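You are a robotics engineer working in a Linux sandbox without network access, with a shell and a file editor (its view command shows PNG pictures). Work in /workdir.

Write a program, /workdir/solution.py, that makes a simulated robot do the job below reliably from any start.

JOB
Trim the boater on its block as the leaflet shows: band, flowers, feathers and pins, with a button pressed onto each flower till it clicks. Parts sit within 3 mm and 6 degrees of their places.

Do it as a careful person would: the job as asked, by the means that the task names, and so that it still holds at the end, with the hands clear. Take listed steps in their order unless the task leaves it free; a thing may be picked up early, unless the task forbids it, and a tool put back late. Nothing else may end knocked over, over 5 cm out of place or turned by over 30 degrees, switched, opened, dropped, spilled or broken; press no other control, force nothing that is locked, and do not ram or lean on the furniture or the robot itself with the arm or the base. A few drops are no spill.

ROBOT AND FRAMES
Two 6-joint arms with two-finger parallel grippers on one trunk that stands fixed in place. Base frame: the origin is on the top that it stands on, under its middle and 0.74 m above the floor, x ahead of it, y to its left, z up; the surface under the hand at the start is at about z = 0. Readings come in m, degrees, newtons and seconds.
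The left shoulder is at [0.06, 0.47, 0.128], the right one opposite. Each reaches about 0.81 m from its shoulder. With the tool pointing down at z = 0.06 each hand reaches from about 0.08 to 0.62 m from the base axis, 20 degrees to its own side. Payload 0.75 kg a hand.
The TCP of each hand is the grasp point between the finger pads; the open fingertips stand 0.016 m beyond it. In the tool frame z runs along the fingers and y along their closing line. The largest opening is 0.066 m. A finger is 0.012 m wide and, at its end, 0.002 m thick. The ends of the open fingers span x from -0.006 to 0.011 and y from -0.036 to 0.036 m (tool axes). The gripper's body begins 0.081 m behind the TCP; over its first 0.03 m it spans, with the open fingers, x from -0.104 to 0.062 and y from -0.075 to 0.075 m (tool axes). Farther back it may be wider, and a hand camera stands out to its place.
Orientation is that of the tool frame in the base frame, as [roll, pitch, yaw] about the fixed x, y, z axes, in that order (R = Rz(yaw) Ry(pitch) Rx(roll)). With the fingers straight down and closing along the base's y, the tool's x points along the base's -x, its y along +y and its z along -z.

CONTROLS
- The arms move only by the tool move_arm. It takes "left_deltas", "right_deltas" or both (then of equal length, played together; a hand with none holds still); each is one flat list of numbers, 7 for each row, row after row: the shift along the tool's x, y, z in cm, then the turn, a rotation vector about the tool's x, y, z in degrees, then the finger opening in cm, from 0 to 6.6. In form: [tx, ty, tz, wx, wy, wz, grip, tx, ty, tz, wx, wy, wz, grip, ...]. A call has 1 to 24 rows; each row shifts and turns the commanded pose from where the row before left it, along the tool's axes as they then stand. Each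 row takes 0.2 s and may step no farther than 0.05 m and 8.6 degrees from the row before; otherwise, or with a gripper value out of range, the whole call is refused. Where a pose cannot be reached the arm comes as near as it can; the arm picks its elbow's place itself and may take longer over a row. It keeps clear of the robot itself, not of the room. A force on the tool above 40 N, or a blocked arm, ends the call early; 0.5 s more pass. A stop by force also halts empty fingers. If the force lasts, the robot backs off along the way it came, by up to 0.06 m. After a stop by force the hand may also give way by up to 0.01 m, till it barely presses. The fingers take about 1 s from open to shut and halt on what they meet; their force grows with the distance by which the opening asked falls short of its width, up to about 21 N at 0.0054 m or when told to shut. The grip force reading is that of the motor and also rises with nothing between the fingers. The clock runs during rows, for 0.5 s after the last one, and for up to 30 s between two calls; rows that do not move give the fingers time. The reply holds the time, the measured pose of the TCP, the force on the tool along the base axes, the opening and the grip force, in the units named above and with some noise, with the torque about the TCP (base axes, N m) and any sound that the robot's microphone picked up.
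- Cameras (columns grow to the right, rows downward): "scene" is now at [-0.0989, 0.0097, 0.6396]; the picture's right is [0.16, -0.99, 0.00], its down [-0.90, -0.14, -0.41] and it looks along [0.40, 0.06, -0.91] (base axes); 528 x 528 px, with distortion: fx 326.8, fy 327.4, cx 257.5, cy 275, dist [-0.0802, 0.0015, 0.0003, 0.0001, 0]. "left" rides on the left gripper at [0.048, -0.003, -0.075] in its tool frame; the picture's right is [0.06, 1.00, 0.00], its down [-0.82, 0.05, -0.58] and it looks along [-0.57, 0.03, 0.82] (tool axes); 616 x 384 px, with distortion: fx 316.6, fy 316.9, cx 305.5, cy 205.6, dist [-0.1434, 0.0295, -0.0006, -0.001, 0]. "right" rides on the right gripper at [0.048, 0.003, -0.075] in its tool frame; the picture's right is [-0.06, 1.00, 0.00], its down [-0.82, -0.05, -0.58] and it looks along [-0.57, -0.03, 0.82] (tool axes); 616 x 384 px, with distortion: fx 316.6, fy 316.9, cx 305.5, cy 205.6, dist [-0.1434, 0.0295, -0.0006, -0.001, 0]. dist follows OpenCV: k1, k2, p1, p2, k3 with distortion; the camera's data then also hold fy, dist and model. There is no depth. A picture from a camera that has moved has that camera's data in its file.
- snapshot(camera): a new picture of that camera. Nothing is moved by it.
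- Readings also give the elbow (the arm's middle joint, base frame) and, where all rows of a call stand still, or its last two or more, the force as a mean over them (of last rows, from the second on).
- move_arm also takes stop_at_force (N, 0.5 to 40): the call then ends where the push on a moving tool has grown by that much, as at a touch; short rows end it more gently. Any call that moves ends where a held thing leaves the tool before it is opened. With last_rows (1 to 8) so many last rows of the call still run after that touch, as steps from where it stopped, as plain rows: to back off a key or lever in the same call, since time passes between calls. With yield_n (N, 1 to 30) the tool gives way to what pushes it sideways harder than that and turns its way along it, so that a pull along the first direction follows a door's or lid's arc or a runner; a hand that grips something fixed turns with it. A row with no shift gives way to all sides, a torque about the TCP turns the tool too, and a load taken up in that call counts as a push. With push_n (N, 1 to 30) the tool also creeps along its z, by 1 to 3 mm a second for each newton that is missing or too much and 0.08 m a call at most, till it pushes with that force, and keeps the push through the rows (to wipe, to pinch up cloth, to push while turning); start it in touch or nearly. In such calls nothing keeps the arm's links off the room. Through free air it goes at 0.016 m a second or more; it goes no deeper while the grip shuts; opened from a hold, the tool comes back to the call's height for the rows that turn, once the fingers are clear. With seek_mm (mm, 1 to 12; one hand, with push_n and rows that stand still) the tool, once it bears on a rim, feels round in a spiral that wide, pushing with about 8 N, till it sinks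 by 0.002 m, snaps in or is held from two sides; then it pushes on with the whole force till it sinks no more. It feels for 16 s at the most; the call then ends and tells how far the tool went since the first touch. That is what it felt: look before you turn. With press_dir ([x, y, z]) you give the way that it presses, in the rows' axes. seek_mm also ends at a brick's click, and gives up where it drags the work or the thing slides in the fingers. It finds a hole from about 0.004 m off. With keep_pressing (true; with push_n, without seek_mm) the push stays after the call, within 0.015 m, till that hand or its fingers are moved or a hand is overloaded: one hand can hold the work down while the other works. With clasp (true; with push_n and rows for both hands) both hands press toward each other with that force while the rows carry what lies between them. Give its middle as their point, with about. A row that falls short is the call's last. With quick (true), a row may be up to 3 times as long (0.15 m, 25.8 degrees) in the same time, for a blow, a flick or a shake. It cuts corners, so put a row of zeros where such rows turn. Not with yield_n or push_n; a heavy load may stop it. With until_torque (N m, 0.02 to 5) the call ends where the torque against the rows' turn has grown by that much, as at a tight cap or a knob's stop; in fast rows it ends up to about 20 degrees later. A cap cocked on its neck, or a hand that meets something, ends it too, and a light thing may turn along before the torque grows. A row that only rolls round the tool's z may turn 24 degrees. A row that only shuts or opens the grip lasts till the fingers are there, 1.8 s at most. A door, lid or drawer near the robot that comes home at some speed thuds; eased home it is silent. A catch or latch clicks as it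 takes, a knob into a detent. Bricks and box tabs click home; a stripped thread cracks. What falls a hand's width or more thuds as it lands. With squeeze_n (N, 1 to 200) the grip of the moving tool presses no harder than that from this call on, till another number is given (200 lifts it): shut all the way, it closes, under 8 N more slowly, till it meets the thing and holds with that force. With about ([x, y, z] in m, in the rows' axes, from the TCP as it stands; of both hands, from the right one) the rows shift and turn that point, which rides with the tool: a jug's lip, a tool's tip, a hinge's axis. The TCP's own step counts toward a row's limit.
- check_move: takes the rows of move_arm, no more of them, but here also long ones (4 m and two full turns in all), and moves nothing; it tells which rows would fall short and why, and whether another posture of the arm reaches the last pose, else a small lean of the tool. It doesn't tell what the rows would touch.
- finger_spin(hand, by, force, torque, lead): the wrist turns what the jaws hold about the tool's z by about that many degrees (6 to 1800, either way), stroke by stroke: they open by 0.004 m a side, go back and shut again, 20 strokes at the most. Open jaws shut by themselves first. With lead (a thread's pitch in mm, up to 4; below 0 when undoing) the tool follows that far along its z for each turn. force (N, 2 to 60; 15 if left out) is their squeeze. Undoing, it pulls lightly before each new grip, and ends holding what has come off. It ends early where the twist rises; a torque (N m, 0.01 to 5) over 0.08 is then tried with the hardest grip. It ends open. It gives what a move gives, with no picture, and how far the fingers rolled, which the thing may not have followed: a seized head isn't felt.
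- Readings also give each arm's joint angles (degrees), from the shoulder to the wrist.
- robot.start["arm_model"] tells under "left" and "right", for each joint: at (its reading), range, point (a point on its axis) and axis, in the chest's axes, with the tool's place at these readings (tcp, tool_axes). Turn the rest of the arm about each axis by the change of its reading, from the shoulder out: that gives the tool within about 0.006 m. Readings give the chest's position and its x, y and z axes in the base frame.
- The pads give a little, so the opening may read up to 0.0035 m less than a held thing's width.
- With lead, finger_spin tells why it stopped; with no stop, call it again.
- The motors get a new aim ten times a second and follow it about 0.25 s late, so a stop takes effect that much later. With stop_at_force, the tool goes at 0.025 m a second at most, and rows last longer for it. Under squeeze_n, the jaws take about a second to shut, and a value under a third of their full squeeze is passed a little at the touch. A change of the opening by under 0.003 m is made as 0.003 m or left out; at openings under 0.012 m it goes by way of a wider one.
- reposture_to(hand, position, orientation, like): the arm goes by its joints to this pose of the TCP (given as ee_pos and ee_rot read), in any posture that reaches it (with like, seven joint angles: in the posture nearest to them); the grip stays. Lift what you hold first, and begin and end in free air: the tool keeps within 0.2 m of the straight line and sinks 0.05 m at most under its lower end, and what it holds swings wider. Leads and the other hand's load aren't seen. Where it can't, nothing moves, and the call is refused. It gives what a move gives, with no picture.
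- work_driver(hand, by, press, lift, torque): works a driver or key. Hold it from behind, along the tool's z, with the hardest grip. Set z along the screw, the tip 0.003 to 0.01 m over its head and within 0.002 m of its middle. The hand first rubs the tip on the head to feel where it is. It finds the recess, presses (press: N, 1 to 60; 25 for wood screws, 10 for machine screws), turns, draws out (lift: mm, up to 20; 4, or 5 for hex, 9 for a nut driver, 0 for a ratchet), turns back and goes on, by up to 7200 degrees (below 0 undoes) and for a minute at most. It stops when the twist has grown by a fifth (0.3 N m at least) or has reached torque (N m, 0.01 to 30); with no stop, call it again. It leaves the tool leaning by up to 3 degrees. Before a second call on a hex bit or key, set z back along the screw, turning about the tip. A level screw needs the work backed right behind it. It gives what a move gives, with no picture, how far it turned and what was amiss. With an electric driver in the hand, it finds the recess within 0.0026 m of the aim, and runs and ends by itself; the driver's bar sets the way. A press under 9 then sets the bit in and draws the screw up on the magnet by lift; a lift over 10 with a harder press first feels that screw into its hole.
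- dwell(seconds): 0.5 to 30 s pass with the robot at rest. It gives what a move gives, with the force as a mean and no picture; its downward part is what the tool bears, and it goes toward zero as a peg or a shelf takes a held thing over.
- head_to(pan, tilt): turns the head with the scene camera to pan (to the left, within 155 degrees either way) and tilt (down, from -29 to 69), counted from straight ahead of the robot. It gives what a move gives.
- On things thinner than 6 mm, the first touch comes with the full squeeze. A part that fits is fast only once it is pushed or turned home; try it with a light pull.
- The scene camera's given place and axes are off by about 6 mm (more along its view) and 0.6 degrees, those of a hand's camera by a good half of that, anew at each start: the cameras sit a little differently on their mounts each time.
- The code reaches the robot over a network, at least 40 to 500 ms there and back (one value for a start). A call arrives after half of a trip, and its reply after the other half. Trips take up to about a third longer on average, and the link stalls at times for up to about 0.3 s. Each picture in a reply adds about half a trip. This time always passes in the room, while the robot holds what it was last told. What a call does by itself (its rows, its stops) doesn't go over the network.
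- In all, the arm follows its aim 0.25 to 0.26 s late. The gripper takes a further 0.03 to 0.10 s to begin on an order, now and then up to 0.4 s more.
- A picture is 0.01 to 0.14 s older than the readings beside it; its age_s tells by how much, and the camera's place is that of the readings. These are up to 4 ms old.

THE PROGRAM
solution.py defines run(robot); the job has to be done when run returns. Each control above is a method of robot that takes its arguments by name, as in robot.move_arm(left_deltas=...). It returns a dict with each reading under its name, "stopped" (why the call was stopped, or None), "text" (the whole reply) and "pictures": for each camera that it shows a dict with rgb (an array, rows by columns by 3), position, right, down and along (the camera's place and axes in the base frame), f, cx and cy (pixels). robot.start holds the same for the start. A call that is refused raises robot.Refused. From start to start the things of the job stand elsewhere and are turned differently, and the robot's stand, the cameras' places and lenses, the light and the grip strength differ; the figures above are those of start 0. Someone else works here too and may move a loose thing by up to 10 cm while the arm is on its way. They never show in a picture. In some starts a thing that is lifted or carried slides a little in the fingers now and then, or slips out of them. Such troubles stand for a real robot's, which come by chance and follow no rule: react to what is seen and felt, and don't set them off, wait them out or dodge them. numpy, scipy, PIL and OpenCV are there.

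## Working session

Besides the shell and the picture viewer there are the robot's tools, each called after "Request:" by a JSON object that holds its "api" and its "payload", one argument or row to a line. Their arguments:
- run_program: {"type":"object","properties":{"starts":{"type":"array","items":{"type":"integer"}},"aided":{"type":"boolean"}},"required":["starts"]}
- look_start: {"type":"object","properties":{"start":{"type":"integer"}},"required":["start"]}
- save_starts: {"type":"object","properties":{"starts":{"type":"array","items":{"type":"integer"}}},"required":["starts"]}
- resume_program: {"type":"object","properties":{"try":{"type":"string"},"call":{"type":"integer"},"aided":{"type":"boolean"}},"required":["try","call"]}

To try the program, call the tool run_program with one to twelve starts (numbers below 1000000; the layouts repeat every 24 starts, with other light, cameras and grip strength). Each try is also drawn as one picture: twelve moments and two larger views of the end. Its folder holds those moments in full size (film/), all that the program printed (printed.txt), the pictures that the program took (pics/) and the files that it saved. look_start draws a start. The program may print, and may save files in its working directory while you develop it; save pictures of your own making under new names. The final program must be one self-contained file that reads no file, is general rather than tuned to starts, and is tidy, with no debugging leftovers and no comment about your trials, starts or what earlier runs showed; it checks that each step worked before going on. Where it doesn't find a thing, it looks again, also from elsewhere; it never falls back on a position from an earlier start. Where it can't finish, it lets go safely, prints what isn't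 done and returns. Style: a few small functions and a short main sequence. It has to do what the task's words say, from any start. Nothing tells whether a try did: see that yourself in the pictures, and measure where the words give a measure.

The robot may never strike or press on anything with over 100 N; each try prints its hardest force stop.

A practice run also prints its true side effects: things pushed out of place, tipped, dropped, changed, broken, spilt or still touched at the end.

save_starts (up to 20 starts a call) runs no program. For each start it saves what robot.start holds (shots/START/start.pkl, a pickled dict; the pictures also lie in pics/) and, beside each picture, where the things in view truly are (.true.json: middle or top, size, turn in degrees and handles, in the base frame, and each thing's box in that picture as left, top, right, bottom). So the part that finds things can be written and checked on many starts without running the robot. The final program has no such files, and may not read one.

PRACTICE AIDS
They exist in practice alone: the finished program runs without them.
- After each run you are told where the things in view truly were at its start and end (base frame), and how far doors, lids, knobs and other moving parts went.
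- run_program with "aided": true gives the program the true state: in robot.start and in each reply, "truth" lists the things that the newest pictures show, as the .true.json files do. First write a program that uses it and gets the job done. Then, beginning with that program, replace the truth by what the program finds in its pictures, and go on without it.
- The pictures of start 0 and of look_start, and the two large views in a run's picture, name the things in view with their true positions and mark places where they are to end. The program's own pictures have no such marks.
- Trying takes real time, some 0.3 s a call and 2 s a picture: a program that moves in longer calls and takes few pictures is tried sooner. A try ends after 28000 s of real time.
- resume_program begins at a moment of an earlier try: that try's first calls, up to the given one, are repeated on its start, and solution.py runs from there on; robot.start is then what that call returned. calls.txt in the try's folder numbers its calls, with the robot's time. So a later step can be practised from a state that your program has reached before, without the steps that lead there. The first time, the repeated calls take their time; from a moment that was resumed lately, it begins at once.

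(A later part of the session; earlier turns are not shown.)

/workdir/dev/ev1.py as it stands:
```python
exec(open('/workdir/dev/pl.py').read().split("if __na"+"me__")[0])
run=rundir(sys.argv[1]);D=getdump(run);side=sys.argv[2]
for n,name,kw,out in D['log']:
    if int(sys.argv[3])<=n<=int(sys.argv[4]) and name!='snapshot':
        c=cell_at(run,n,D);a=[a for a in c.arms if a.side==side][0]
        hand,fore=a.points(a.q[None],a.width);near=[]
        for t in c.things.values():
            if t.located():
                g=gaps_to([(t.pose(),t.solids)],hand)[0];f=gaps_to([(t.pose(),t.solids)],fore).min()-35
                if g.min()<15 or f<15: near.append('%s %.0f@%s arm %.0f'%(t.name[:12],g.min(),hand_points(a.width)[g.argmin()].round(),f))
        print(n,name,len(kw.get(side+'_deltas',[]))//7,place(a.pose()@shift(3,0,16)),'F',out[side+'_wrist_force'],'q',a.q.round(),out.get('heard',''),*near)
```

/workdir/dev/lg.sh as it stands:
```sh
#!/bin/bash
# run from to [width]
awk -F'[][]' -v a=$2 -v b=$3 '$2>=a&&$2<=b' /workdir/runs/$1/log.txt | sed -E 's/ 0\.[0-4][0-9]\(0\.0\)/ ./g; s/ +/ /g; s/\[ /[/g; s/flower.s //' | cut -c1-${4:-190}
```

Request:
{"api": "run_program", "payload": {
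  "starts": [525,526,527,528,529,530,531,532,533,534,535,536]
}}

```text
start 525: the program ran to its end; ended at 1389 s after 650 calls; force stops 0; side effects: none; picture: runs/061_start525/film.png
truly, at the start (base frame, m): navy hat band middle [0.218, 0.327, 0.013], turned 83.0 degrees; green feather middle [0.378, 0.418, 0.07], turned -83.0 degrees; pearl hat pin middle [0.389, 0.319, 0.038], turned -83.0 degrees; purple feather middle [0.385, 0.369, 0.07], turned -83.0 degrees; pearl hat pin middle [0.396, 0.269, 0.038], turned -83.0 degrees; red felt flower middle [0.134, -0.141, 0.006], turned -150.0 degrees; yellow felt flower middle [0.38, -0.128, 0.006], turned -25.0 degrees; pink felt flower middle [0.142, -0.034, 0.006], turned -33.0 degrees; blue felt flower middle [0.22, -0.208, 0.006], turned 90.0 degrees; gilt press button middle [0.407, 0.183, 0.007], turned 108.0 degrees; gilt press button middle [0.288, -0.215, 0.007], turned 18.0 degrees; gilt press button middle [0.41, -0.322, 0.007], turned 157.0 degrees; gilt press button middle [0.175, -0.256, 0.007], turned 90.0 degrees; plain boater middle [0.342, 0.02, 0.055], turned -90.0 degrees; feather holder middle [0.386, 0.344, 0.014], turned -83.0 degrees; leaflet middle [0.576, 0.31, 0.133], turned 90.0 degrees
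truly, at the end (base frame, m): navy hat band middle [0.341, 0.014, 0.038], turned -90.0 degrees; green feather middle [0.322, -0.074, 0.093], turned -1.0 degrees; pearl hat pin middle [0.36, 0.113, 0.061], turned -102.0 degrees; purple feather middle [0.36, -0.075, 0.093], turned 1.0 degrees; pearl hat pin middle [0.322, 0.114, 0.061], turned -103.0 degrees; red felt flower middle [0.282, 0.108, 0.031], turned -91.0 degrees; yellow felt flower middle [0.245, 0.054, 0.031], turned -151.0 degrees; pink felt flower middle [0.246, -0.015, 0.031], turned 27.0 degrees; blue felt flower middle [0.28, -0.069, 0.031], turned 150.0 degrees; gilt press button middle [0.281, 0.108, 0.044], turned 91.0 degrees; gilt press button middle [0.281, -0.069, 0.044], turned 33.0 degrees; gilt press button middle [0.246, 0.054, 0.044], turned -69.0 degrees; gilt press button middle [0.246, -0.015, 0.044], turned -179.0 degrees; long brim piece middle [0.34, -0.47, 0.012], turned 0.0 degrees; short brim piece middle [0.34, -0.55, 0.012], turned 90.0 degrees; short brim piece middle [0.34, -0.39, 0.012], turned 90.0 degrees
[650] The boater is trimmed.
[650] calls 650 pictures 142 time 1388.5 cpu 229 MB 261

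start 526: the program ran to its end; ended at 1472 s after 675 calls; force stops 0; side effects: none; picture: runs/061_start526/film.png
truly, at the start (base frame, m): navy hat band middle [0.136, 0.235, 0.013], turned 175.0 degrees; green feather middle [0.381, 0.335, 0.07], turned -90.0 degrees; pearl hat pin middle [0.38, 0.235, 0.038], turned -90.0 degrees; purple feather middle [0.381, 0.285, 0.07], turned -90.0 degrees; pearl hat pin middle [0.38, 0.185, 0.038], turned -90.0 degrees; red felt flower middle [0.105, -0.079, 0.006], turned -92.0 degrees; yellow felt flower middle [0.375, -0.165, 0.006], turned 110.0 degrees; pink felt flower middle [0.038, -0.245, 0.006], turned -173.0 degrees; blue felt flower middle [0.312, -0.299, 0.006], turned 22.0 degrees; gilt press button middle [0.216, -0.164, 0.007], turned -122.0 degrees; gilt press button middle [0.3, -0.194, 0.007], turned -172.0 degrees; gilt press button middle [0.05, -0.144, 0.007], turned -75.0 degrees; gilt press button middle [0.112, -0.2, 0.007], turned 121.0 degrees; plain boater middle [0.292, -0.03, 0.055], turned -90.0 degrees; feather holder middle [0.38, 0.26, 0.014], turned -90.0 degrees; leaflet middle [0.553, -0.19, 0.133], turned -90.0 degrees
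truly, at the end (base frame, m): navy hat band middle [0.293, -0.035, 0.038], turned -88.0 degrees; green feather middle [0.277, -0.124, 0.093], turned 2.0 degrees; pearl hat pin middle [0.309, 0.064, 0.061], turned -106.0 degrees; purple feather middle [0.314, -0.123, 0.093], turned 5.0 degrees; pearl hat pin middle [0.271, 0.064, 0.061], turned -103.0 degrees; red felt flower middle [0.229, 0.057, 0.031], turned -27.0 degrees; yellow felt flower middle [0.195, 0.002, 0.031], turned 153.0 degrees; pink felt flower middle [0.197, -0.067, 0.031], turned -148.0 degrees; blue felt flower middle [0.234, -0.12, 0.031], turned 92.0 degrees; gilt press button middle [0.234, -0.12, 0.044], turned -120.0 degrees; gilt press button middle [0.229, 0.057, 0.044], turned -111.0 degrees; gilt press button middle [0.195, 0.001, 0.044], turned -132.0 degrees; gilt press button middle [0.197, -0.067, 0.044], turned 169.0 degrees; long brim piece middle [0.29, -0.52, 0.012], turned 0.0 degrees; short brim piece middle [0.29, -0.44, 0.012], turned 90.0 degrees; short brim piece middle [0.29, -0.6, 0.012], turned 90.0 degrees
[675] The boater is trimmed.
[675] calls 675 pictures 145 time 1471.9 cpu 230 MB 263

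start 527: the program ran to its end; ended at 1335 s after 674 calls; force stops 0; side effects: none; picture: runs/061_start527/film.png
truly, at the start (base frame, m): navy hat band middle [0.149, 0.288, 0.013], turned -141.0 degrees; green feather middle [0.379, 0.316, 0.07], turned -88.0 degrees; pearl hat pin middle [0.381, 0.216, 0.038], turned -88.0 degrees; purple feather middle [0.381, 0.266, 0.07], turned -88.0 degrees; pearl hat pin middle [0.383, 0.166, 0.038], turned -88.0 degrees; red felt flower middle [0.09, -0.173, 0.006], turned 86.0 degrees; yellow felt flower middle [0.367, -0.267, 0.006], turned -63.0 degrees; pink felt flower middle [0.389, -0.362, 0.006], turned -158.0 degrees; blue felt flower middle [0.193, -0.227, 0.006], turned -44.0 degrees; gilt press button middle [0.091, 0.042, 0.007], turned -12.0 degrees; gilt press button middle [0.266, -0.187, 0.007], turned 145.0 degrees; gilt press button middle [0.051, -0.283, 0.007], turned 18.0 degrees; gilt press button middle [0.368, -0.193, 0.007], turned 78.0 degrees; plain boater middle [0.292, -0.03, 0.055], turned -90.0 degrees; leaflet middle [0.542, -0.19, 0.133], turned -88.0 degrees; feather holder middle [0.38, 0.241, 0.014], turned -88.0 degrees
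truly, at the end (base frame, m): navy hat band middle [0.293, -0.035, 0.038], turned -89.0 degrees; green feather middle [0.276, -0.124, 0.093], turned 0.0 degrees; pearl hat pin middle [0.31, 0.064, 0.061], turned -59.0 degrees; purple feather middle [0.313, -0.123, 0.093], turned 3.0 degrees; pearl hat pin middle [0.273, 0.063, 0.061], turned -30.0 degrees; red felt flower middle [0.231, 0.057, 0.031], turned 150.0 degrees; yellow felt flower middle [0.196, 0.003, 0.031], turned -30.0 degrees; pink felt flower middle [0.196, -0.066, 0.031], turned -30.0 degrees; blue felt flower middle [0.232, -0.12, 0.031], turned -30.0 degrees; gilt press button middle [0.232, -0.12, 0.044], turned 49.0 degrees; gilt press button middle [0.196, -0.066, 0.044], turned -122.0 degrees; gilt press button middle [0.196, 0.003, 0.044], turned 63.0 degrees; gilt press button middle [0.231, 0.058, 0.044], turned -179.0 degrees; long brim piece middle [0.29, -0.52, 0.012], turned 0.0 degrees; short brim piece middle [0.29, -0.44, 0.012], turned 90.0 degrees; short brim piece middle [0.29, -0.6, 0.012], turned 90.0 degrees
[674] The boater is trimmed.
[674] calls 674 pictures 146 time 1335.0 cpu 242 MB 258

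start 528: the program ran to its end; ended at 1526 s after 745 calls; force stops 0; side effects: none; picture: runs/061_start528/film.png
truly, at the start (base frame, m): navy hat band middle [0.162, 0.279, 0.013], turned -178.0 degrees; green feather middle [0.352, 0.391, 0.07], turned -83.0 degrees; pearl hat pin middle [0.362, 0.292, 0.038], turned -83.0 degrees; purple feather middle [0.358, 0.341, 0.07], turned -83.0 degrees; pearl hat pin middle [0.368, 0.242, 0.038], turned -83.0 degrees; red felt flower middle [0.157, -0.089, 0.006], turned -156.0 degrees; yellow felt flower middle [0.096, 0.114, 0.006], turned -107.0 degrees; pink felt flower middle [0.046, -0.182, 0.006], turned -106.0 degrees; blue felt flower middle [0.196, -0.249, 0.006], turned 85.0 degrees; gilt press button middle [0.227, -0.194, 0.007], turned 107.0 degrees; gilt press button middle [0.267, -0.234, 0.007], turned -24.0 degrees; gilt press button middle [0.379, -0.23, 0.007], turned 63.0 degrees; gilt press button middle [0.291, -0.19, 0.007], turned 103.0 degrees; plain boater middle [0.292, 0.02, 0.055], turned -90.0 degrees; leaflet middle [0.526, 0.31, 0.133], turned 90.0 degrees; feather holder middle [0.359, 0.316, 0.014], turned -83.0 degrees
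truly, at the end (base frame, m): navy hat band middle [0.292, 0.016, 0.038], turned -89.0 degrees; green feather middle [0.275, -0.073, 0.093], turned 1.0 degrees; pearl hat pin middle [0.31, 0.115, 0.061], turned -103.0 degrees; purple feather middle [0.313, -0.073, 0.093], turned 1.0 degrees; pearl hat pin middle [0.272, 0.114, 0.061], turned -74.0 degrees; red felt flower middle [0.229, 0.107, 0.031], turned 151.0 degrees; yellow felt flower middle [0.195, 0.052, 0.031], turned -29.0 degrees; pink felt flower middle [0.196, -0.017, 0.031], turned -88.0 degrees; blue felt flower middle [0.232, -0.07, 0.031], turned 91.0 degrees; gilt press button middle [0.195, 0.052, 0.044], turned -163.0 degrees; gilt press button middle [0.23, 0.107, 0.044], turned 7.0 degrees; gilt press button middle [0.196, -0.016, 0.044], turned -175.0 degrees; gilt press button middle [0.233, -0.07, 0.044], turned 165.0 degrees; long brim piece middle [0.29, -0.47, 0.012], turned 0.0 degrees; short brim piece middle [0.29, -0.55, 0.012], turned 90.0 degrees; short brim piece middle [0.29, -0.39, 0.012], turned 90.0 degrees
[116] the yellow flower is not where it was; trying again
[745] The boater is trimmed.
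[745] calls 745 pictures 164 time 1526.1 cpu 260 MB 256

start 529: the program ran to its end; ended at 1229 s after 641 calls; force stops 0; side effects: none; picture: runs/061_start529/film.png
truly, at the start (base frame, m): navy hat band middle [0.148, 0.227, 0.013], turned 2.0 degrees; green feather middle [0.37, 0.34, 0.07], turned -89.0 degrees; pearl hat pin middle [0.369, 0.24, 0.038], turned -89.0 degrees; purple feather middle [0.37, 0.29, 0.07], turned -89.0 degrees; pearl hat pin middle [0.37, 0.19, 0.038], turned -89.0 degrees; red felt flower middle [0.105, -0.049, 0.006], turned -14.0 degrees; yellow felt flower middle [0.055, -0.249, 0.006], turned 1.0 degrees; pink felt flower middle [0.393, -0.163, 0.006], turned -178.0 degrees; blue felt flower middle [0.3, -0.285, 0.006], turned -97.0 degrees; gilt press button middle [0.301, -0.21, 0.007], turned 34.0 degrees; gilt press button middle [0.239, -0.276, 0.007], turned -28.0 degrees; gilt press button middle [0.206, -0.223, 0.007], turned 82.0 degrees; gilt press button middle [0.046, -0.162, 0.007], turned 157.0 degrees; plain boater middle [0.292, -0.03, 0.055], turned -90.0 degrees; feather holder middle [0.369, 0.265, 0.014], turned -89.0 degrees; leaflet middle [0.526, 0.26, 0.133], turned 90.0 degrees
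truly, at the end (base frame, m): navy hat band middle [0.292, -0.033, 0.038], turned -90.0 degrees; green feather middle [0.272, -0.121, 0.093], turned 2.0 degrees; pearl hat pin middle [0.312, 0.067, 0.061], turned -104.0 degrees; purple feather middle [0.31, -0.122, 0.093], turned 0.0 degrees; pearl hat pin middle [0.273, 0.067, 0.061], turned -92.0 degrees; red felt flower middle [0.232, 0.06, 0.031], turned 31.0 degrees; yellow felt flower middle [0.196, 0.005, 0.031], turned 30.0 degrees; pink felt flower middle [0.196, -0.063, 0.031], turned -90.0 degrees; blue felt flower middle [0.232, -0.118, 0.031], turned -33.0 degrees; gilt press button middle [0.231, -0.118, 0.044], turned 107.0 degrees; gilt press button middle [0.196, 0.005, 0.045], turned -66.0 degrees; gilt press button middle [0.232, 0.059, 0.044], turned 158.0 degrees; gilt press button middle [0.196, -0.064, 0.044], turned 157.0 degrees; long brim piece middle [0.29, -0.52, 0.012], turned 0.0 degrees; short brim piece middle [0.29, -0.44, 0.012], turned 90.0 degrees; short brim piece middle [0.29, -0.6, 0.012], turned 90.0 degrees
[28] the band is not where it was; trying again
[641] The boater is trimmed.
[641] calls 641 pictures 142 time 1229.1 cpu 237 MB 259

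start 530: the program ran to its end; ended at 1403 s after 682 calls; force stops 0; side effects: none; picture: runs/061_start530/film.png
truly, at the start (base frame, m): navy hat band middle [0.177, 0.261, 0.013], turned 152.0 degrees; green feather middle [0.371, 0.372, 0.07], turned -90.0 degrees; pearl hat pin middle [0.369, 0.272, 0.038], turned -90.0 degrees; purple feather middle [0.37, 0.322, 0.07], turned -90.0 degrees; pearl hat pin middle [0.369, 0.222, 0.038], turned -90.0 degrees; red felt flower middle [0.392, -0.208, 0.006], turned 31.0 degrees; yellow felt flower middle [0.112, -0.024, 0.006], turned 85.0 degrees; pink felt flower middle [0.359, -0.319, 0.006], turned 143.0 degrees; blue felt flower middle [0.128, -0.324, 0.006], turned -169.0 degrees; gilt press button middle [0.169, -0.073, 0.007], turned -86.0 degrees; gilt press button middle [0.406, -0.385, 0.007], turned -164.0 degrees; gilt press button middle [0.218, -0.248, 0.007], turned -99.0 degrees; gilt press button middle [0.283, -0.319, 0.007], turned 110.0 degrees; plain boater middle [0.292, -0.03, 0.055], turned -90.0 degrees; feather holder middle [0.369, 0.297, 0.014], turned -90.0 degrees; leaflet middle [0.526, 0.26, 0.133], turned 90.0 degrees
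truly, at the end (base frame, m): navy hat band middle [0.292, -0.035, 0.038], turned -89.0 degrees; green feather middle [0.273, -0.123, 0.093], turned -1.0 degrees; pearl hat pin middle [0.31, 0.064, 0.061], turned -104.0 degrees; purple feather middle [0.311, -0.123, 0.093], turned 1.0 degrees; pearl hat pin middle [0.272, 0.065, 0.061], turned -92.0 degrees; red felt flower middle [0.23, 0.057, 0.031], turned 90.0 degrees; yellow felt flower middle [0.196, 0.002, 0.031], turned 31.0 degrees; pink felt flower middle [0.197, -0.066, 0.031], turned -88.0 degrees; blue felt flower middle [0.234, -0.12, 0.031], turned -29.0 degrees; gilt press button middle [0.197, -0.067, 0.044], turned -9.0 degrees; gilt press button middle [0.234, -0.12, 0.044], turned -59.0 degrees; gilt press button middle [0.23, 0.057, 0.044], turned 6.0 degrees; gilt press button middle [0.196, 0.002, 0.044], turned -158.0 degrees; long brim piece middle [0.29, -0.52, 0.012], turned 0.0 degrees; short brim piece middle [0.29, -0.44, 0.012], turned 90.0 degrees; short brim piece middle [0.29, -0.6, 0.012], turned 90.0 degrees
[682] The boater is trimmed.
[682] calls 682 pictures 151 time 1402.9 cpu 244 MB 710

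start 531: the program ran to its end; ended at 1693 s after 829 calls; force stops 1, the hardest at 45 N; side effects: none; picture: runs/061_start531/film.png
truly, at the start (base frame, m): navy hat band middle [0.192, 0.245, 0.013], turned 81.0 degrees; green feather middle [0.384, 0.337, 0.07], turned -92.0 degrees; pearl hat pin middle [0.379, 0.238, 0.038], turned -92.0 degrees; purple feather middle [0.382, 0.287, 0.07], turned -92.0 degrees; pearl hat pin middle [0.377, 0.188, 0.038], turned -92.0 degrees; red felt flower middle [0.328, -0.312, 0.006], turned 146.0 degrees; yellow felt flower middle [0.051, -0.249, 0.006], turned -162.0 degrees; pink felt flower middle [0.12, 0.034, 0.006], turned -136.0 degrees; blue felt flower middle [0.077, -0.097, 0.006], turned -48.0 degrees; gilt press button middle [0.409, -0.228, 0.007], turned -104.0 degrees; gilt press button middle [0.243, -0.33, 0.007], turned -52.0 degrees; gilt press button middle [0.13, -0.2, 0.007], turned 108.0 degrees; gilt press button middle [0.323, -0.224, 0.007], turned 115.0 degrees; plain boater middle [0.292, -0.03, 0.055], turned -90.0 degrees; leaflet middle [0.552, -0.249, 0.133], turned -91.0 degrees; feather holder middle [0.38, 0.263, 0.014], turned -92.0 degrees
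truly, at the end (base frame, m): navy hat band middle [0.293, -0.036, 0.038], turned -88.0 degrees; green feather middle [0.277, -0.126, 0.093], turned 2.0 degrees; pearl hat pin middle [0.307, 0.063, 0.061], turned -117.0 degrees; purple feather middle [0.315, -0.124, 0.093], turned 2.0 degrees; pearl hat pin middle [0.27, 0.062, 0.061], turned -104.0 degrees; red felt flower middle [0.229, 0.056, 0.031], turned 31.0 degrees; yellow felt flower middle [0.196, 0.0, 0.031], turned 94.0 degrees; pink felt flower middle [0.198, -0.068, 0.031], turned -87.0 degrees; blue felt flower middle [0.235, -0.121, 0.031], turned -83.0 degrees; gilt press button middle [0.229, 0.056, 0.044], turned -103.0 degrees; gilt press button middle [0.198, -0.068, 0.044], turned -97.0 degrees; gilt press button middle [0.235, -0.121, 0.044], turned 154.0 degrees; gilt press button middle [0.195, 0.001, 0.044], turned -167.0 degrees; long brim piece middle [0.29, -0.52, 0.012], turned 0.0 degrees; short brim piece middle [0.29, -0.44, 0.012], turned 90.0 degrees; short brim piece middle [0.29, -0.6, 0.012], turned 90.0 degrees
[108] the right arm was stopped: stopped in row 5 (right hand): the held thing left the tool; the commanded pose is now the measured one; trying again
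[120] the red flower is not where it was; trying again
[179] the left arm was stopped: stopped in row 1 (left hand): the held thing left the tool; the commanded pose is now the measured one; trying again
[398] the right arm was stopped: stopped in row 4 (right hand): the force on the tool passed its limit at 45 N (the readings are from after the stop); the commanded pose is now the measured one; trying again
[829] The boater is trimmed.
[829] calls 829 pictures 182 time 1693.2 cpu 360 MB 494

start 532: the program ran to its end; ended at 1524 s after 835 calls; force stops 0; side effects: none; picture: runs/061_start532/film.png
truly, at the start (base frame, m): navy hat band middle [0.267, 0.457, 0.013], turned -96.0 degrees; green feather middle [0.432, 0.48, 0.07], turned -97.0 degrees; pearl hat pin middle [0.419, 0.38, 0.038], turned -97.0 degrees; purple feather middle [0.426, 0.43, 0.07], turned -97.0 degrees; pearl hat pin middle [0.413, 0.331, 0.038], turned -97.0 degrees; red felt flower middle [0.244, -0.065, 0.006], turned -100.0 degrees; yellow felt flower middle [0.45, -0.211, 0.006], turned 55.0 degrees; pink felt flower middle [0.152, 0.139, 0.006], turned -103.0 degrees; blue felt flower middle [0.345, -0.08, 0.006], turned 159.0 degrees; gilt press button middle [0.417, -0.134, 0.007], turned 50.0 degrees; gilt press button middle [0.466, -0.035, 0.007], turned 17.0 degrees; gilt press button middle [0.342, -0.167, 0.007], turned 67.0 degrees; gilt press button middle [0.283, -0.165, 0.007], turned -9.0 degrees; plain boater middle [0.342, 0.12, 0.055], turned -90.0 degrees; feather holder middle [0.422, 0.405, 0.014], turned -97.0 degrees; leaflet middle [0.576, 0.41, 0.133], turned 90.0 degrees
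truly, at the end (base frame, m): navy hat band middle [0.342, 0.116, 0.038], turned -90.0 degrees; green feather middle [0.323, 0.028, 0.093], turned 2.0 degrees; pearl hat pin middle [0.36, 0.215, 0.061], turned -118.0 degrees; purple feather middle [0.361, 0.028, 0.093], turned 2.0 degrees; pearl hat pin middle [0.323, 0.215, 0.061], turned -120.0 degrees; red felt flower middle [0.283, 0.209, 0.031], turned -30.0 degrees; yellow felt flower middle [0.247, 0.154, 0.031], turned 150.0 degrees; pink felt flower middle [0.246, 0.086, 0.031], turned -31.0 degrees; blue felt flower middle [0.281, 0.031, 0.031], turned 147.0 degrees; gilt press button middle [0.247, 0.086, 0.044], turned 25.0 degrees; gilt press button middle [0.282, 0.031, 0.044], turned 18.0 degrees; gilt press button middle [0.282, 0.209, 0.044], turned -104.0 degrees; gilt press button middle [0.247, 0.154, 0.044], turned 80.0 degrees; long brim piece middle [0.34, -0.53, 0.012], turned 0.0 degrees; short brim piece middle [0.34, -0.45, 0.012], turned 90.0 degrees; long brim piece middle [0.34, -0.37, 0.012], turned 0.0 degrees
[283] the red flower's button is not where it was; trying again
[670] the green feather is not where it was; trying again
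[704] the fingers missed the green feather; trying again
[835] The boater is trimmed.
[835] calls 835 pictures 184 time 1524.5 cpu 265 MB 1029

start 533: the program ran to its end; ended at 1468 s after 692 calls; force stops 1, the hardest at 40 N; side effects: none; picture: runs/061_start533/film.png
truly, at the start (base frame, m): navy hat band middle [0.146, 0.231, 0.013], turned 163.0 degrees; green feather middle [0.365, 0.338, 0.07], turned -92.0 degrees; pearl hat pin middle [0.361, 0.238, 0.038], turned -92.0 degrees; purple feather middle [0.364, 0.288, 0.07], turned -92.0 degrees; pearl hat pin middle [0.359, 0.188, 0.038], turned -92.0 degrees; red felt flower middle [0.076, -0.186, 0.006], turned 145.0 degrees; yellow felt flower middle [0.27, -0.364, 0.006], turned 85.0 degrees; pink felt flower middle [0.316, -0.256, 0.006], turned 61.0 degrees; blue felt flower middle [0.122, -0.349, 0.006], turned 109.0 degrees; gilt press button middle [0.197, -0.212, 0.007], turned -17.0 degrees; gilt press button middle [0.394, -0.231, 0.007], turned -145.0 degrees; gilt press button middle [0.242, -0.205, 0.007], turned 99.0 degrees; gilt press button middle [0.151, -0.205, 0.007], turned -12.0 degrees; plain boater middle [0.292, -0.03, 0.055], turned -90.0 degrees; leaflet middle [0.543, -0.256, 0.133], turned -93.0 degrees; short brim piece middle [0.29, -0.44, 0.012], turned 90.0 degrees
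truly, at the end (base frame, m): navy hat band middle [0.292, -0.035, 0.038], turned -88.0 degrees; green feather middle [0.277, -0.124, 0.093], turned 4.0 degrees; pearl hat pin middle [0.308, 0.065, 0.061], turned -115.0 degrees; purple feather middle [0.315, -0.123, 0.093], turned 3.0 degrees; pearl hat pin middle [0.269, 0.063, 0.061], turned -100.0 degrees; red felt flower middle [0.228, 0.055, 0.031], turned -147.0 degrees; yellow felt flower middle [0.195, 0.0, 0.031], turned 153.0 degrees; pink felt flower middle [0.198, -0.069, 0.031], turned 153.0 degrees; blue felt flower middle [0.235, -0.122, 0.031], turned -87.0 degrees; gilt press button middle [0.235, -0.121, 0.044], turned 63.0 degrees; gilt press button middle [0.198, -0.069, 0.044], turned -64.0 degrees; gilt press button middle [0.228, 0.056, 0.044], turned -155.0 degrees; gilt press button middle [0.195, 0.0, 0.044], turned 50.0 degrees; long brim piece middle [0.29, -0.52, 0.012], turned 0.0 degrees; short brim piece middle [0.29, -0.44, 0.012], turned 90.0 degrees; short brim piece middle [0.29, -0.6, 0.012], turned 90.0 degrees
[24] the band is not where it was; trying again
[692] The boater is trimmed.
[692] calls 692 pictures 152 time 1468.3 cpu 235 MB 263

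start 534: the program ran to its end; ended at 1327 s after 716 calls; force stops 0; side effects: none; picture: runs/061_start534/film.png
truly, at the start (base frame, m): navy hat band middle [0.154, 0.247, 0.013], turned -105.0 degrees; green feather middle [0.423, 0.39, 0.07], turned -104.0 degrees; pearl hat pin middle [0.398, 0.293, 0.038], turned -104.0 degrees; purple feather middle [0.412, 0.341, 0.07], turned -104.0 degrees; pearl hat pin middle [0.386, 0.244, 0.038], turned -104.0 degrees; red felt flower middle [0.191, -0.293, 0.006], turned 3.0 degrees; yellow felt flower middle [0.349, -0.273, 0.006], turned -50.0 degrees; pink felt flower middle [0.178, 0.005, 0.006], turned -106.0 degrees; blue felt flower middle [0.414, -0.166, 0.006], turned -84.0 degrees; gilt press button middle [0.153, -0.139, 0.007], turned -160.0 degrees; gilt press button middle [0.453, -0.389, 0.007], turned -32.0 degrees; gilt press button middle [0.279, -0.21, 0.007], turned -179.0 degrees; gilt press button middle [0.365, -0.373, 0.007], turned 104.0 degrees; plain boater middle [0.342, -0.03, 0.055], turned -90.0 degrees; feather holder middle [0.404, 0.317, 0.014], turned -104.0 degrees; leaflet middle [0.576, 0.26, 0.133], turned 90.0 degrees
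truly, at the end (base frame, m): navy hat band middle [0.342, -0.035, 0.038], turned -88.0 degrees; green feather middle [0.327, -0.124, 0.093], turned 1.0 degrees; pearl hat pin middle [0.357, 0.065, 0.061], turned -104.0 degrees; purple feather middle [0.364, -0.122, 0.093], turned 2.0 degrees; pearl hat pin middle [0.32, 0.064, 0.061], turned -77.0 degrees; red felt flower middle [0.279, 0.058, 0.031], turned -91.0 degrees; yellow felt flower middle [0.245, 0.002, 0.031], turned -29.0 degrees; pink felt flower middle [0.246, -0.067, 0.031], turned 151.0 degrees; blue felt flower middle [0.283, -0.119, 0.031], turned -147.0 degrees; gilt press button middle [0.279, 0.057, 0.044], turned -24.0 degrees; gilt press button middle [0.247, -0.067, 0.044], turned 90.0 degrees; gilt press button middle [0.245, 0.002, 0.044], turned -87.0 degrees; gilt press button middle [0.283, -0.12, 0.044], turned -132.0 degrees; long brim piece middle [0.34, -0.52, 0.012], turned 0.0 degrees; short brim piece middle [0.34, -0.44, 0.012], turned 90.0 degrees; short brim piece middle [0.34, -0.6, 0.012], turned 90.0 degrees
[164] the yellow flower is not where it was; trying again
[716] The boater is trimmed.
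[716] calls 716 pictures 157 time 1327.2 cpu 238 MB 815

start 535: the program ran to its end; ended at 1008 s after 362 calls; force stops 0; side effects: none; picture: runs/061_start535/film.png
truly, at the start (base frame, m): navy hat band middle [0.212, 0.291, 0.013], turned 95.0 degrees; green feather middle [0.39, 0.434, 0.07], turned -86.0 degrees; pearl hat pin middle [0.396, 0.334, 0.038], turned -86.0 degrees; purple feather middle [0.394, 0.384, 0.07], turned -86.0 degrees; pearl hat pin middle [0.399, 0.284, 0.038], turned -86.0 degrees; red felt flower middle [0.09, -0.207, 0.006], turned -154.0 degrees; yellow felt flower middle [0.395, -0.247, 0.006], turned 3.0 degrees; pink felt flower middle [0.172, -0.228, 0.006], turned -72.0 degrees; blue felt flower middle [0.13, 0.015, 0.006], turned -39.0 degrees; gilt press button middle [0.458, -0.218, 0.007], turned -130.0 degrees; gilt press button middle [0.12, -0.098, 0.007], turned 81.0 degrees; gilt press button middle [0.457, -0.354, 0.007], turned -103.0 degrees; gilt press button middle [0.159, -0.064, 0.007], turned -108.0 degrees; plain boater middle [0.342, 0.02, 0.055], turned -90.0 degrees; feather holder middle [0.394, 0.359, 0.014], turned -86.0 degrees; leaflet middle [0.576, 0.31, 0.133], turned 90.0 degrees
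truly, at the end (base frame, m): navy hat band middle [0.342, 0.016, 0.043], turned -88.0 degrees; green feather middle [0.39, 0.434, 0.07], turned -86.0 degrees; pearl hat pin middle [0.396, 0.334, 0.038], turned -86.0 degrees; purple feather middle [0.394, 0.384, 0.07], turned -86.0 degrees; pearl hat pin middle [0.399, 0.284, 0.038], turned -86.0 degrees; red felt flower middle [0.282, 0.109, 0.034], turned -88.0 degrees; yellow felt flower middle [0.246, 0.055, 0.036], turned 100.0 degrees; pink felt flower middle [0.245, -0.013, 0.039], turned -27.0 degrees; blue felt flower middle [0.291, -0.074, 0.029], turned 16.0 degrees; gilt press button middle [0.458, -0.218, 0.007], turned -130.0 degrees; gilt press button middle [0.12, -0.098, 0.007], turned 81.0 degrees; gilt press button middle [0.457, -0.354, 0.007], turned -103.0 degrees; gilt press button middle [0.159, -0.064, 0.007], turned -108.0 degrees; long brim piece middle [0.34, -0.47, 0.012], turned 0.0 degrees; short brim piece middle [0.34, -0.55, 0.012], turned 90.0 degrees; short brim piece middle [0.34, -0.39, 0.012], turned 90.0 degrees
[228] the blue flower is not where it was; trying again
[240] there is no way to take the blue flower; trying again
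[252] there is no way to take the blue flower; trying again
[264] there is no way to take the blue flower; trying again
[288] there is no way to take the blue flower; trying again
[312] there is no way to take the blue flower; trying again
[336] there is no way to take the blue flower; trying again
[360] the blue flower is not where it was; trying again
[362] Not done: blue flower, red flower's button, yellow flower's button, pink flower's button, blue flower's button, red flower, yellow flower, pink flower, band, first pin, second pin, green feather, purple feather
[362] calls 362 pictures 102 time 1007.7 cpu 754 MB 191

start 536: the program ran to its end; ended at 1604 s after 761 calls; force stops 0; side effects: none; picture: runs/061_start536/film.png
truly, at the start (base frame, m): navy hat band middle [0.234, 0.303, 0.013], turned -178.0 degrees; green feather middle [0.435, 0.479, 0.07], turned -91.0 degrees; pearl hat pin middle [0.432, 0.379, 0.038], turned -91.0 degrees; purple feather middle [0.434, 0.429, 0.07], turned -91.0 degrees; pearl hat pin middle [0.431, 0.329, 0.038], turned -91.0 degrees; red felt flower middle [0.151, 0.044, 0.006], turned -128.0 degrees; yellow felt flower middle [0.116, -0.21, 0.006], turned 134.0 degrees; pink felt flower middle [0.194, -0.261, 0.006], turned 4.0 degrees; blue felt flower middle [0.107, -0.095, 0.006], turned -87.0 degrees; gilt press button middle [0.466, -0.246, 0.007], turned -162.0 degrees; gilt press button middle [0.245, -0.133, 0.007], turned -64.0 degrees; gilt press button middle [0.375, -0.089, 0.007], turned -58.0 degrees; gilt press button middle [0.293, -0.145, 0.007], turned 130.0 degrees; plain boater middle [0.342, 0.07, 0.055], turned -90.0 degrees; leaflet middle [0.592, -0.115, 0.133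], turned -90.0 degrees; short brim piece middle [0.34, -0.34, 0.012], turned 90.0 degrees
truly, at the end (base frame, m): navy hat band middle [0.343, 0.066, 0.038], turned -89.0 degrees; green feather middle [0.326, -0.022, 0.093], turned 3.0 degrees; pearl hat pin middle [0.359, 0.166, 0.061], turned -73.0 degrees; purple feather middle [0.364, -0.022, 0.093], turned 2.0 degrees; pearl hat pin middle [0.322, 0.165, 0.061], turned -94.0 degrees; red felt flower middle [0.28, 0.158, 0.031], turned -90.0 degrees; yellow felt flower middle [0.246, 0.102, 0.031], turned -150.0 degrees; pink felt flower middle [0.247, 0.035, 0.031], turned -29.0 degrees; blue felt flower middle [0.283, -0.02, 0.031], turned -89.0 degrees; gilt press button middle [0.283, -0.02, 0.044], turned -116.0 degrees; gilt press button middle [0.247, 0.034, 0.044], turned -126.0 degrees; gilt press button middle [0.246, 0.103, 0.044], turned -93.0 degrees; gilt press button middle [0.281, 0.157, 0.044], turned 177.0 degrees; short brim piece middle [0.34, -0.5, 0.012], turned 90.0 degrees; long brim piece middle [0.34, -0.42, 0.012], turned 0.0 degrees; long brim piece middle [0.34, -0.58, 0.012], turned 0.0 degrees
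[761] The boater is trimmed.
[761] calls 761 pictures 168 time 1603.8 cpu 238 MB 923
```

```bash
cd /workdir; bash dev/lg.sh 061_start535 195 266 230; cat dev/t4.py
```

```text
[196] hold r 0.94(0.4) 0.74(0.7) 0.83(0.2) . 0.98(0.1) 0.85(1.5) blue flower [281.7 -71.8 75.9] yaw -149.8 tilt 0.6 | in hand [-0.1 0.1 2.9 -0.6 1.1 -0.2] w38.6
[200] descend left -0.8 [0.1 -0.1 0.8 -0.1 -0.2 -0.1] [0.1, 0.3, 2.9]
[201] hold r 0.98(0.2) 0.69(0.3) . . 0.94(0.1) 0.85(1.2) blue flower [284.7 -70. 53.8] yaw -149.4 tilt 0.4 | in hand [-0.2 0.1 3. -0.6 1.2 -0.1] w38.6
[203] descend left 0.0 [0.1 0. -0. -0. -0.1 -0. ] [0.5, 1.4, 3.6]
[204] hold r 0.99(0.2) 0.67(0.2) . . 0.92(0.1) 0.88(1.2) blue flower [284.9 -70.2 47.6] yaw -149.5 tilt 0.5 | in hand [-0.2 0.1 3. -0.6 1.1 -0.1] w38.6
[208] descend left -0.8 [-0.1 0.1 0.7 0.1 -0.2 0.1] [-0.3, -0.7, 2.4]
[209] hold r 0.98(0.5) 0.62(0.6) . . 0.89(0.2) 0.83(1.1) blue flower [285. -70.3 32.4] yaw -149.6 tilt 0.7 | in hand [-0.2 0.1 3.1 -0.7 1.1 -0.1] w38.6
[213] rest . . . . . . blue flower [284.7 -70.4 24. ] yaw 6.5 tilt 0.3 off [0. 0. 0. -0. -0. -24.]
[213] let go hat band
[218] rest 1.00(4.9) . . 0.89(2.9) 0.91(1.3) . blue flower [283.4 -69. 28.1] yaw 53.4 tilt 1.7 off [0. -0. 0. 0. -0. 24.]
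[222] rest 0.98(3.3) 0.71(0.4) 0.67(0.3) 0.78(0.7) 0.78(0.4) . blue flower [282.9 -69.1 29.2] yaw 53.3 tilt 2.0 off [0. 0. 0. -0. 0. 24.]
[228] rest 1.00(3.0) . . . 0.72(1.6) . blue flower [283. -69.5 29.7] yaw 29.3 tilt 2.1 off [0. -0. 0. 0. 0. 0.]
[228] PRINT the blue flower is not where it was; trying again
[232] survey hath(345,17) holh(399,359) eas0(492,393) eas1(505,-142) eas2(490,-650) bluf? redb(161,-64) yelb(459,-355) pinb(122,-97) blub(459,-218)
[232] patch 1 [310. -84. 25.]
[232] trace blue flower [306.7 -83.5 25. ] yaw 29.3 tilt 2.1
[240] patch 3 [298. -96. 35.]
[240] recognised 0.66 [295.7 -74.7 19.9] tilt 0
[240] EXAMINED blue flower [295.7 -74.7 19.9] yaw 16.2 tilt 0.2
[240] PRINT there is no way to take the blue flower; trying again
[244] survey hath(345,17) holh(400,359) eas0(492,393) eas1(505,-142) eas2(490,-650) bluf? redb(161,-64) yelb(459,-355) pinb(122,-97) blub(459,-218)
[244] patch 1 [308. -88. 25.]
[244] trace blue flower [301.6 -86.6 30. ] yaw 16.2 tilt 0.2
[252] patch 3 [296. -40. 45.]
[252] recognised 0.73 [303.4 -31.3 28.3] tilt 31
[252] EXAMINED blue flower [303.4 -31.3 28.3] yaw -13.8 tilt 31.6
[252] PRINT there is no way to take the blue flower; trying again
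[256] survey hath(345,17) holh(400,359) eas0(492,393) eas1(505,-141) eas2(490,-650) bluf? redb(161,-64) yelb(459,-355) pinb(122,-97) blub(459,-218)
[256] patch 1 [310. -84. 25.]
[256] trace blue flower [301.6 -84.4 30.7] yaw -13.8 tilt 31.6
[264] patch 3 [298. -96. 35.]
[264] recognised 0.60 [295.8 -74.4 21. ] tilt 0
[264] EXAMINED blue flower [295.8 -74.4 21. ] yaw 16.2 tilt 0.1
[264] PRINT there is no way to take the blue flower; trying again
exec(open('/workdir/dev/lib.py').read())
def rundir(a): return sorted(glob.glob(f'/workdir/runs/*{a}'))[-1]
def getdump(run): return pickle.load(open(run+'/dump.pk','rb'))
def shot_view(s):
    pic=dict(rgb=cv2.imdecode(s['jpg'],1),f=s['focus'][0],fy=s['focus'][1],cx=s['middle'][0],cy=s['middle'][1],dist=s['dist'])
    return View(s['side'],pic,lambda:s['cam'],s['covers'])
def shots(run,ns,out='pics/a.png',cols=3,crop=None,k=1,marks=True):
    D=getdump(run);ims=[]
    for s in D['shots']:
        if s['n'] not in ns: continue
        v=shot_view(s);im=big(v,k)
        for f in s['fits'] if marks else []: overlay(im,v,[Layer(*l) for l in f['shape']],v.pose()@f['after'],k,.8)
        if crop: im=im[crop[1]*k:crop[3]*k,crop[0]*k:crop[2]*k].copy()
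        cv2.putText(im,str(s['n'])+' '+' '.join('%.2f'%f['share'] for f in s['fits']),(3,14),0,.5,(0,255,255),1);ims.append(im)
    mont(ims,out,cols)
if __name__=='__main__':
    run=rundir(sys.argv[1]);ns=[int(x) for x in sys.argv[2].split(',')]
    shots(run,ns,cols=int(sys.argv[3]) if len(sys.argv)>3 else 3,crop=eval(sys.argv[4]) if len(sys.argv)>4 else None,k=int(sys.argv[5]) if len(sys.argv)>5 else 1,marks=len(sys.argv)<7)
```

View /workdir/runs/061_start535/film.png

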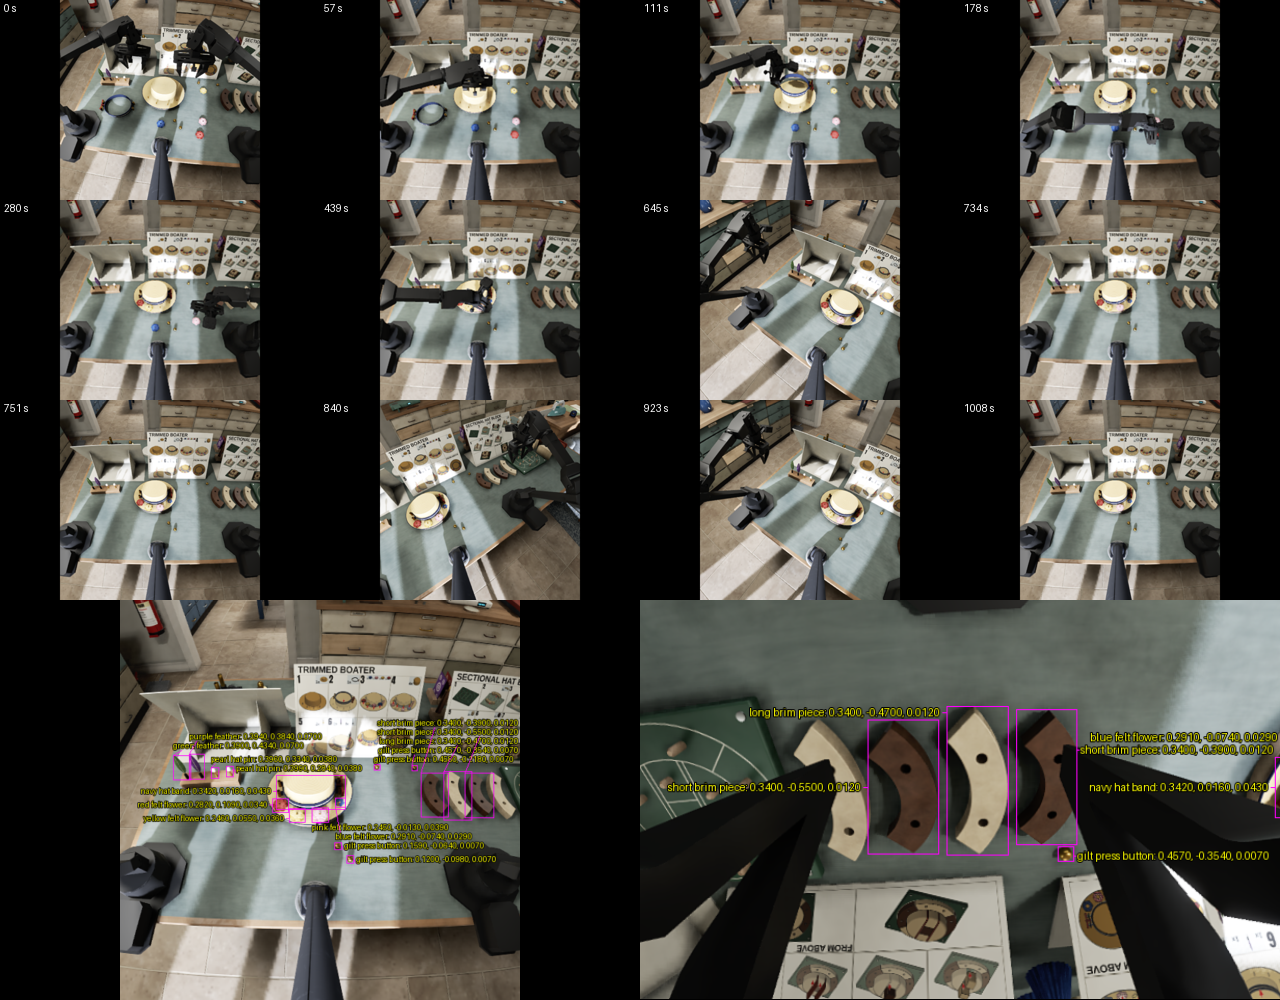

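```bash
cd /workdir && export OMP_NUM_THREADS=1 && python3 dev/t4.py 061_start535 204,209,213,218,222,228 2 None 1 x && python3 dev/ev1.py 061_start535 right 203 214; grep -nE "^ *(209|210|211|212|213)\b" runs/061_start535/calls.txt | cut -c1-250
```

```text
203 move_arm 3 [284.3 -70.3  46.2] F [0.5, 1.4, 3.6] q [  60.   25.   86.    2.   72. -149.]  hat 13@[ 14. -36. -16.] arm 25 band 9@[10. 25.  8.] arm 25 blue flower -1@[-5. 19.  8.] arm 25
205 move_arm 5 [285.1 -70.1  41.1] F [-0.4, 0.6, 3.8] q [  60.   26.   86.    2.   71. -149.]  hat 12@[ 14. -36. -16.] arm 25 band 7@[10. 25.  8.] arm 25 blue flower -2@[-5. 19.  8.] arm 25
206 move_arm 4 [284.6 -70.4  36. ] F [1.6, 1.3, 3.0] q [  60.   26.   87.    2.   70. -148.]  hat 11@[ 16. -42. -28.] arm 25 band 5@[11. 29.  0.] arm 25 blue flower -3@[  2. -19.   0.] arm 25
207 move_arm 4 [284.1 -70.3  33. ] F [1.4, 1.1, 3.1] q [  60.   26.   87.    2.   69. -149.]  hat 10@[  8. -21.  16.] arm 25 band 5@[11. 29.  0.] arm 25 blue flower -2@[ 2. 19.  0.] arm 25
208 move_arm 3 [284.2 -70.4  31. ] F [-0.3, -0.7, 2.4] q [  60.   26.   87.    2.   69. -149.]  hat 8@[  8. -21.  16.] arm 25 band 5@[11. 29.  0.] arm 25 blue flower -0@[  1. -19.  -8.] arm 25
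210 move_arm 5 [282.5 -69.   32.2] F [-1.7, -0.9, 4.7] q [  60.   26.   87.    3.   69. -149.]  hat 9@[  8. -27.  16.] arm 25 band 6@[11. 35.  0.] arm 25 pink flower 13@[ -2. -27.  16.] arm 25 blue flower 0@[ 8. 25. 16.] arm 25
211 move_arm 3 [283.1 -67.8  43.2] F [3.6, 5.5, -3.0] q [  60.   26.   86.    3.   71. -149.]  hat 13@[ 14. -34. -16.] arm 25 band 6@[10. 31.  8.] arm 25 blue flower 4@[ 8. 25. 16.] arm 25
212 move_arm 6 [283.8 -67.3  92.6] F [0.4, 1.5, -5.6] q [  60.   23.   81.    3.   79. -149.] 
214 move_arm 24 [ 271.8 -445.9  240.1] F [6.1, 1.1, 3.1] q [  5. -27. 110.   3.  98. -40.] 
209:209 380.1 s snapshot
210:210 383.4 s move_arm
211:211 384.7 s move_arm
212:212 386.5 s move_arm
213:213 386.6 s snapshot
```

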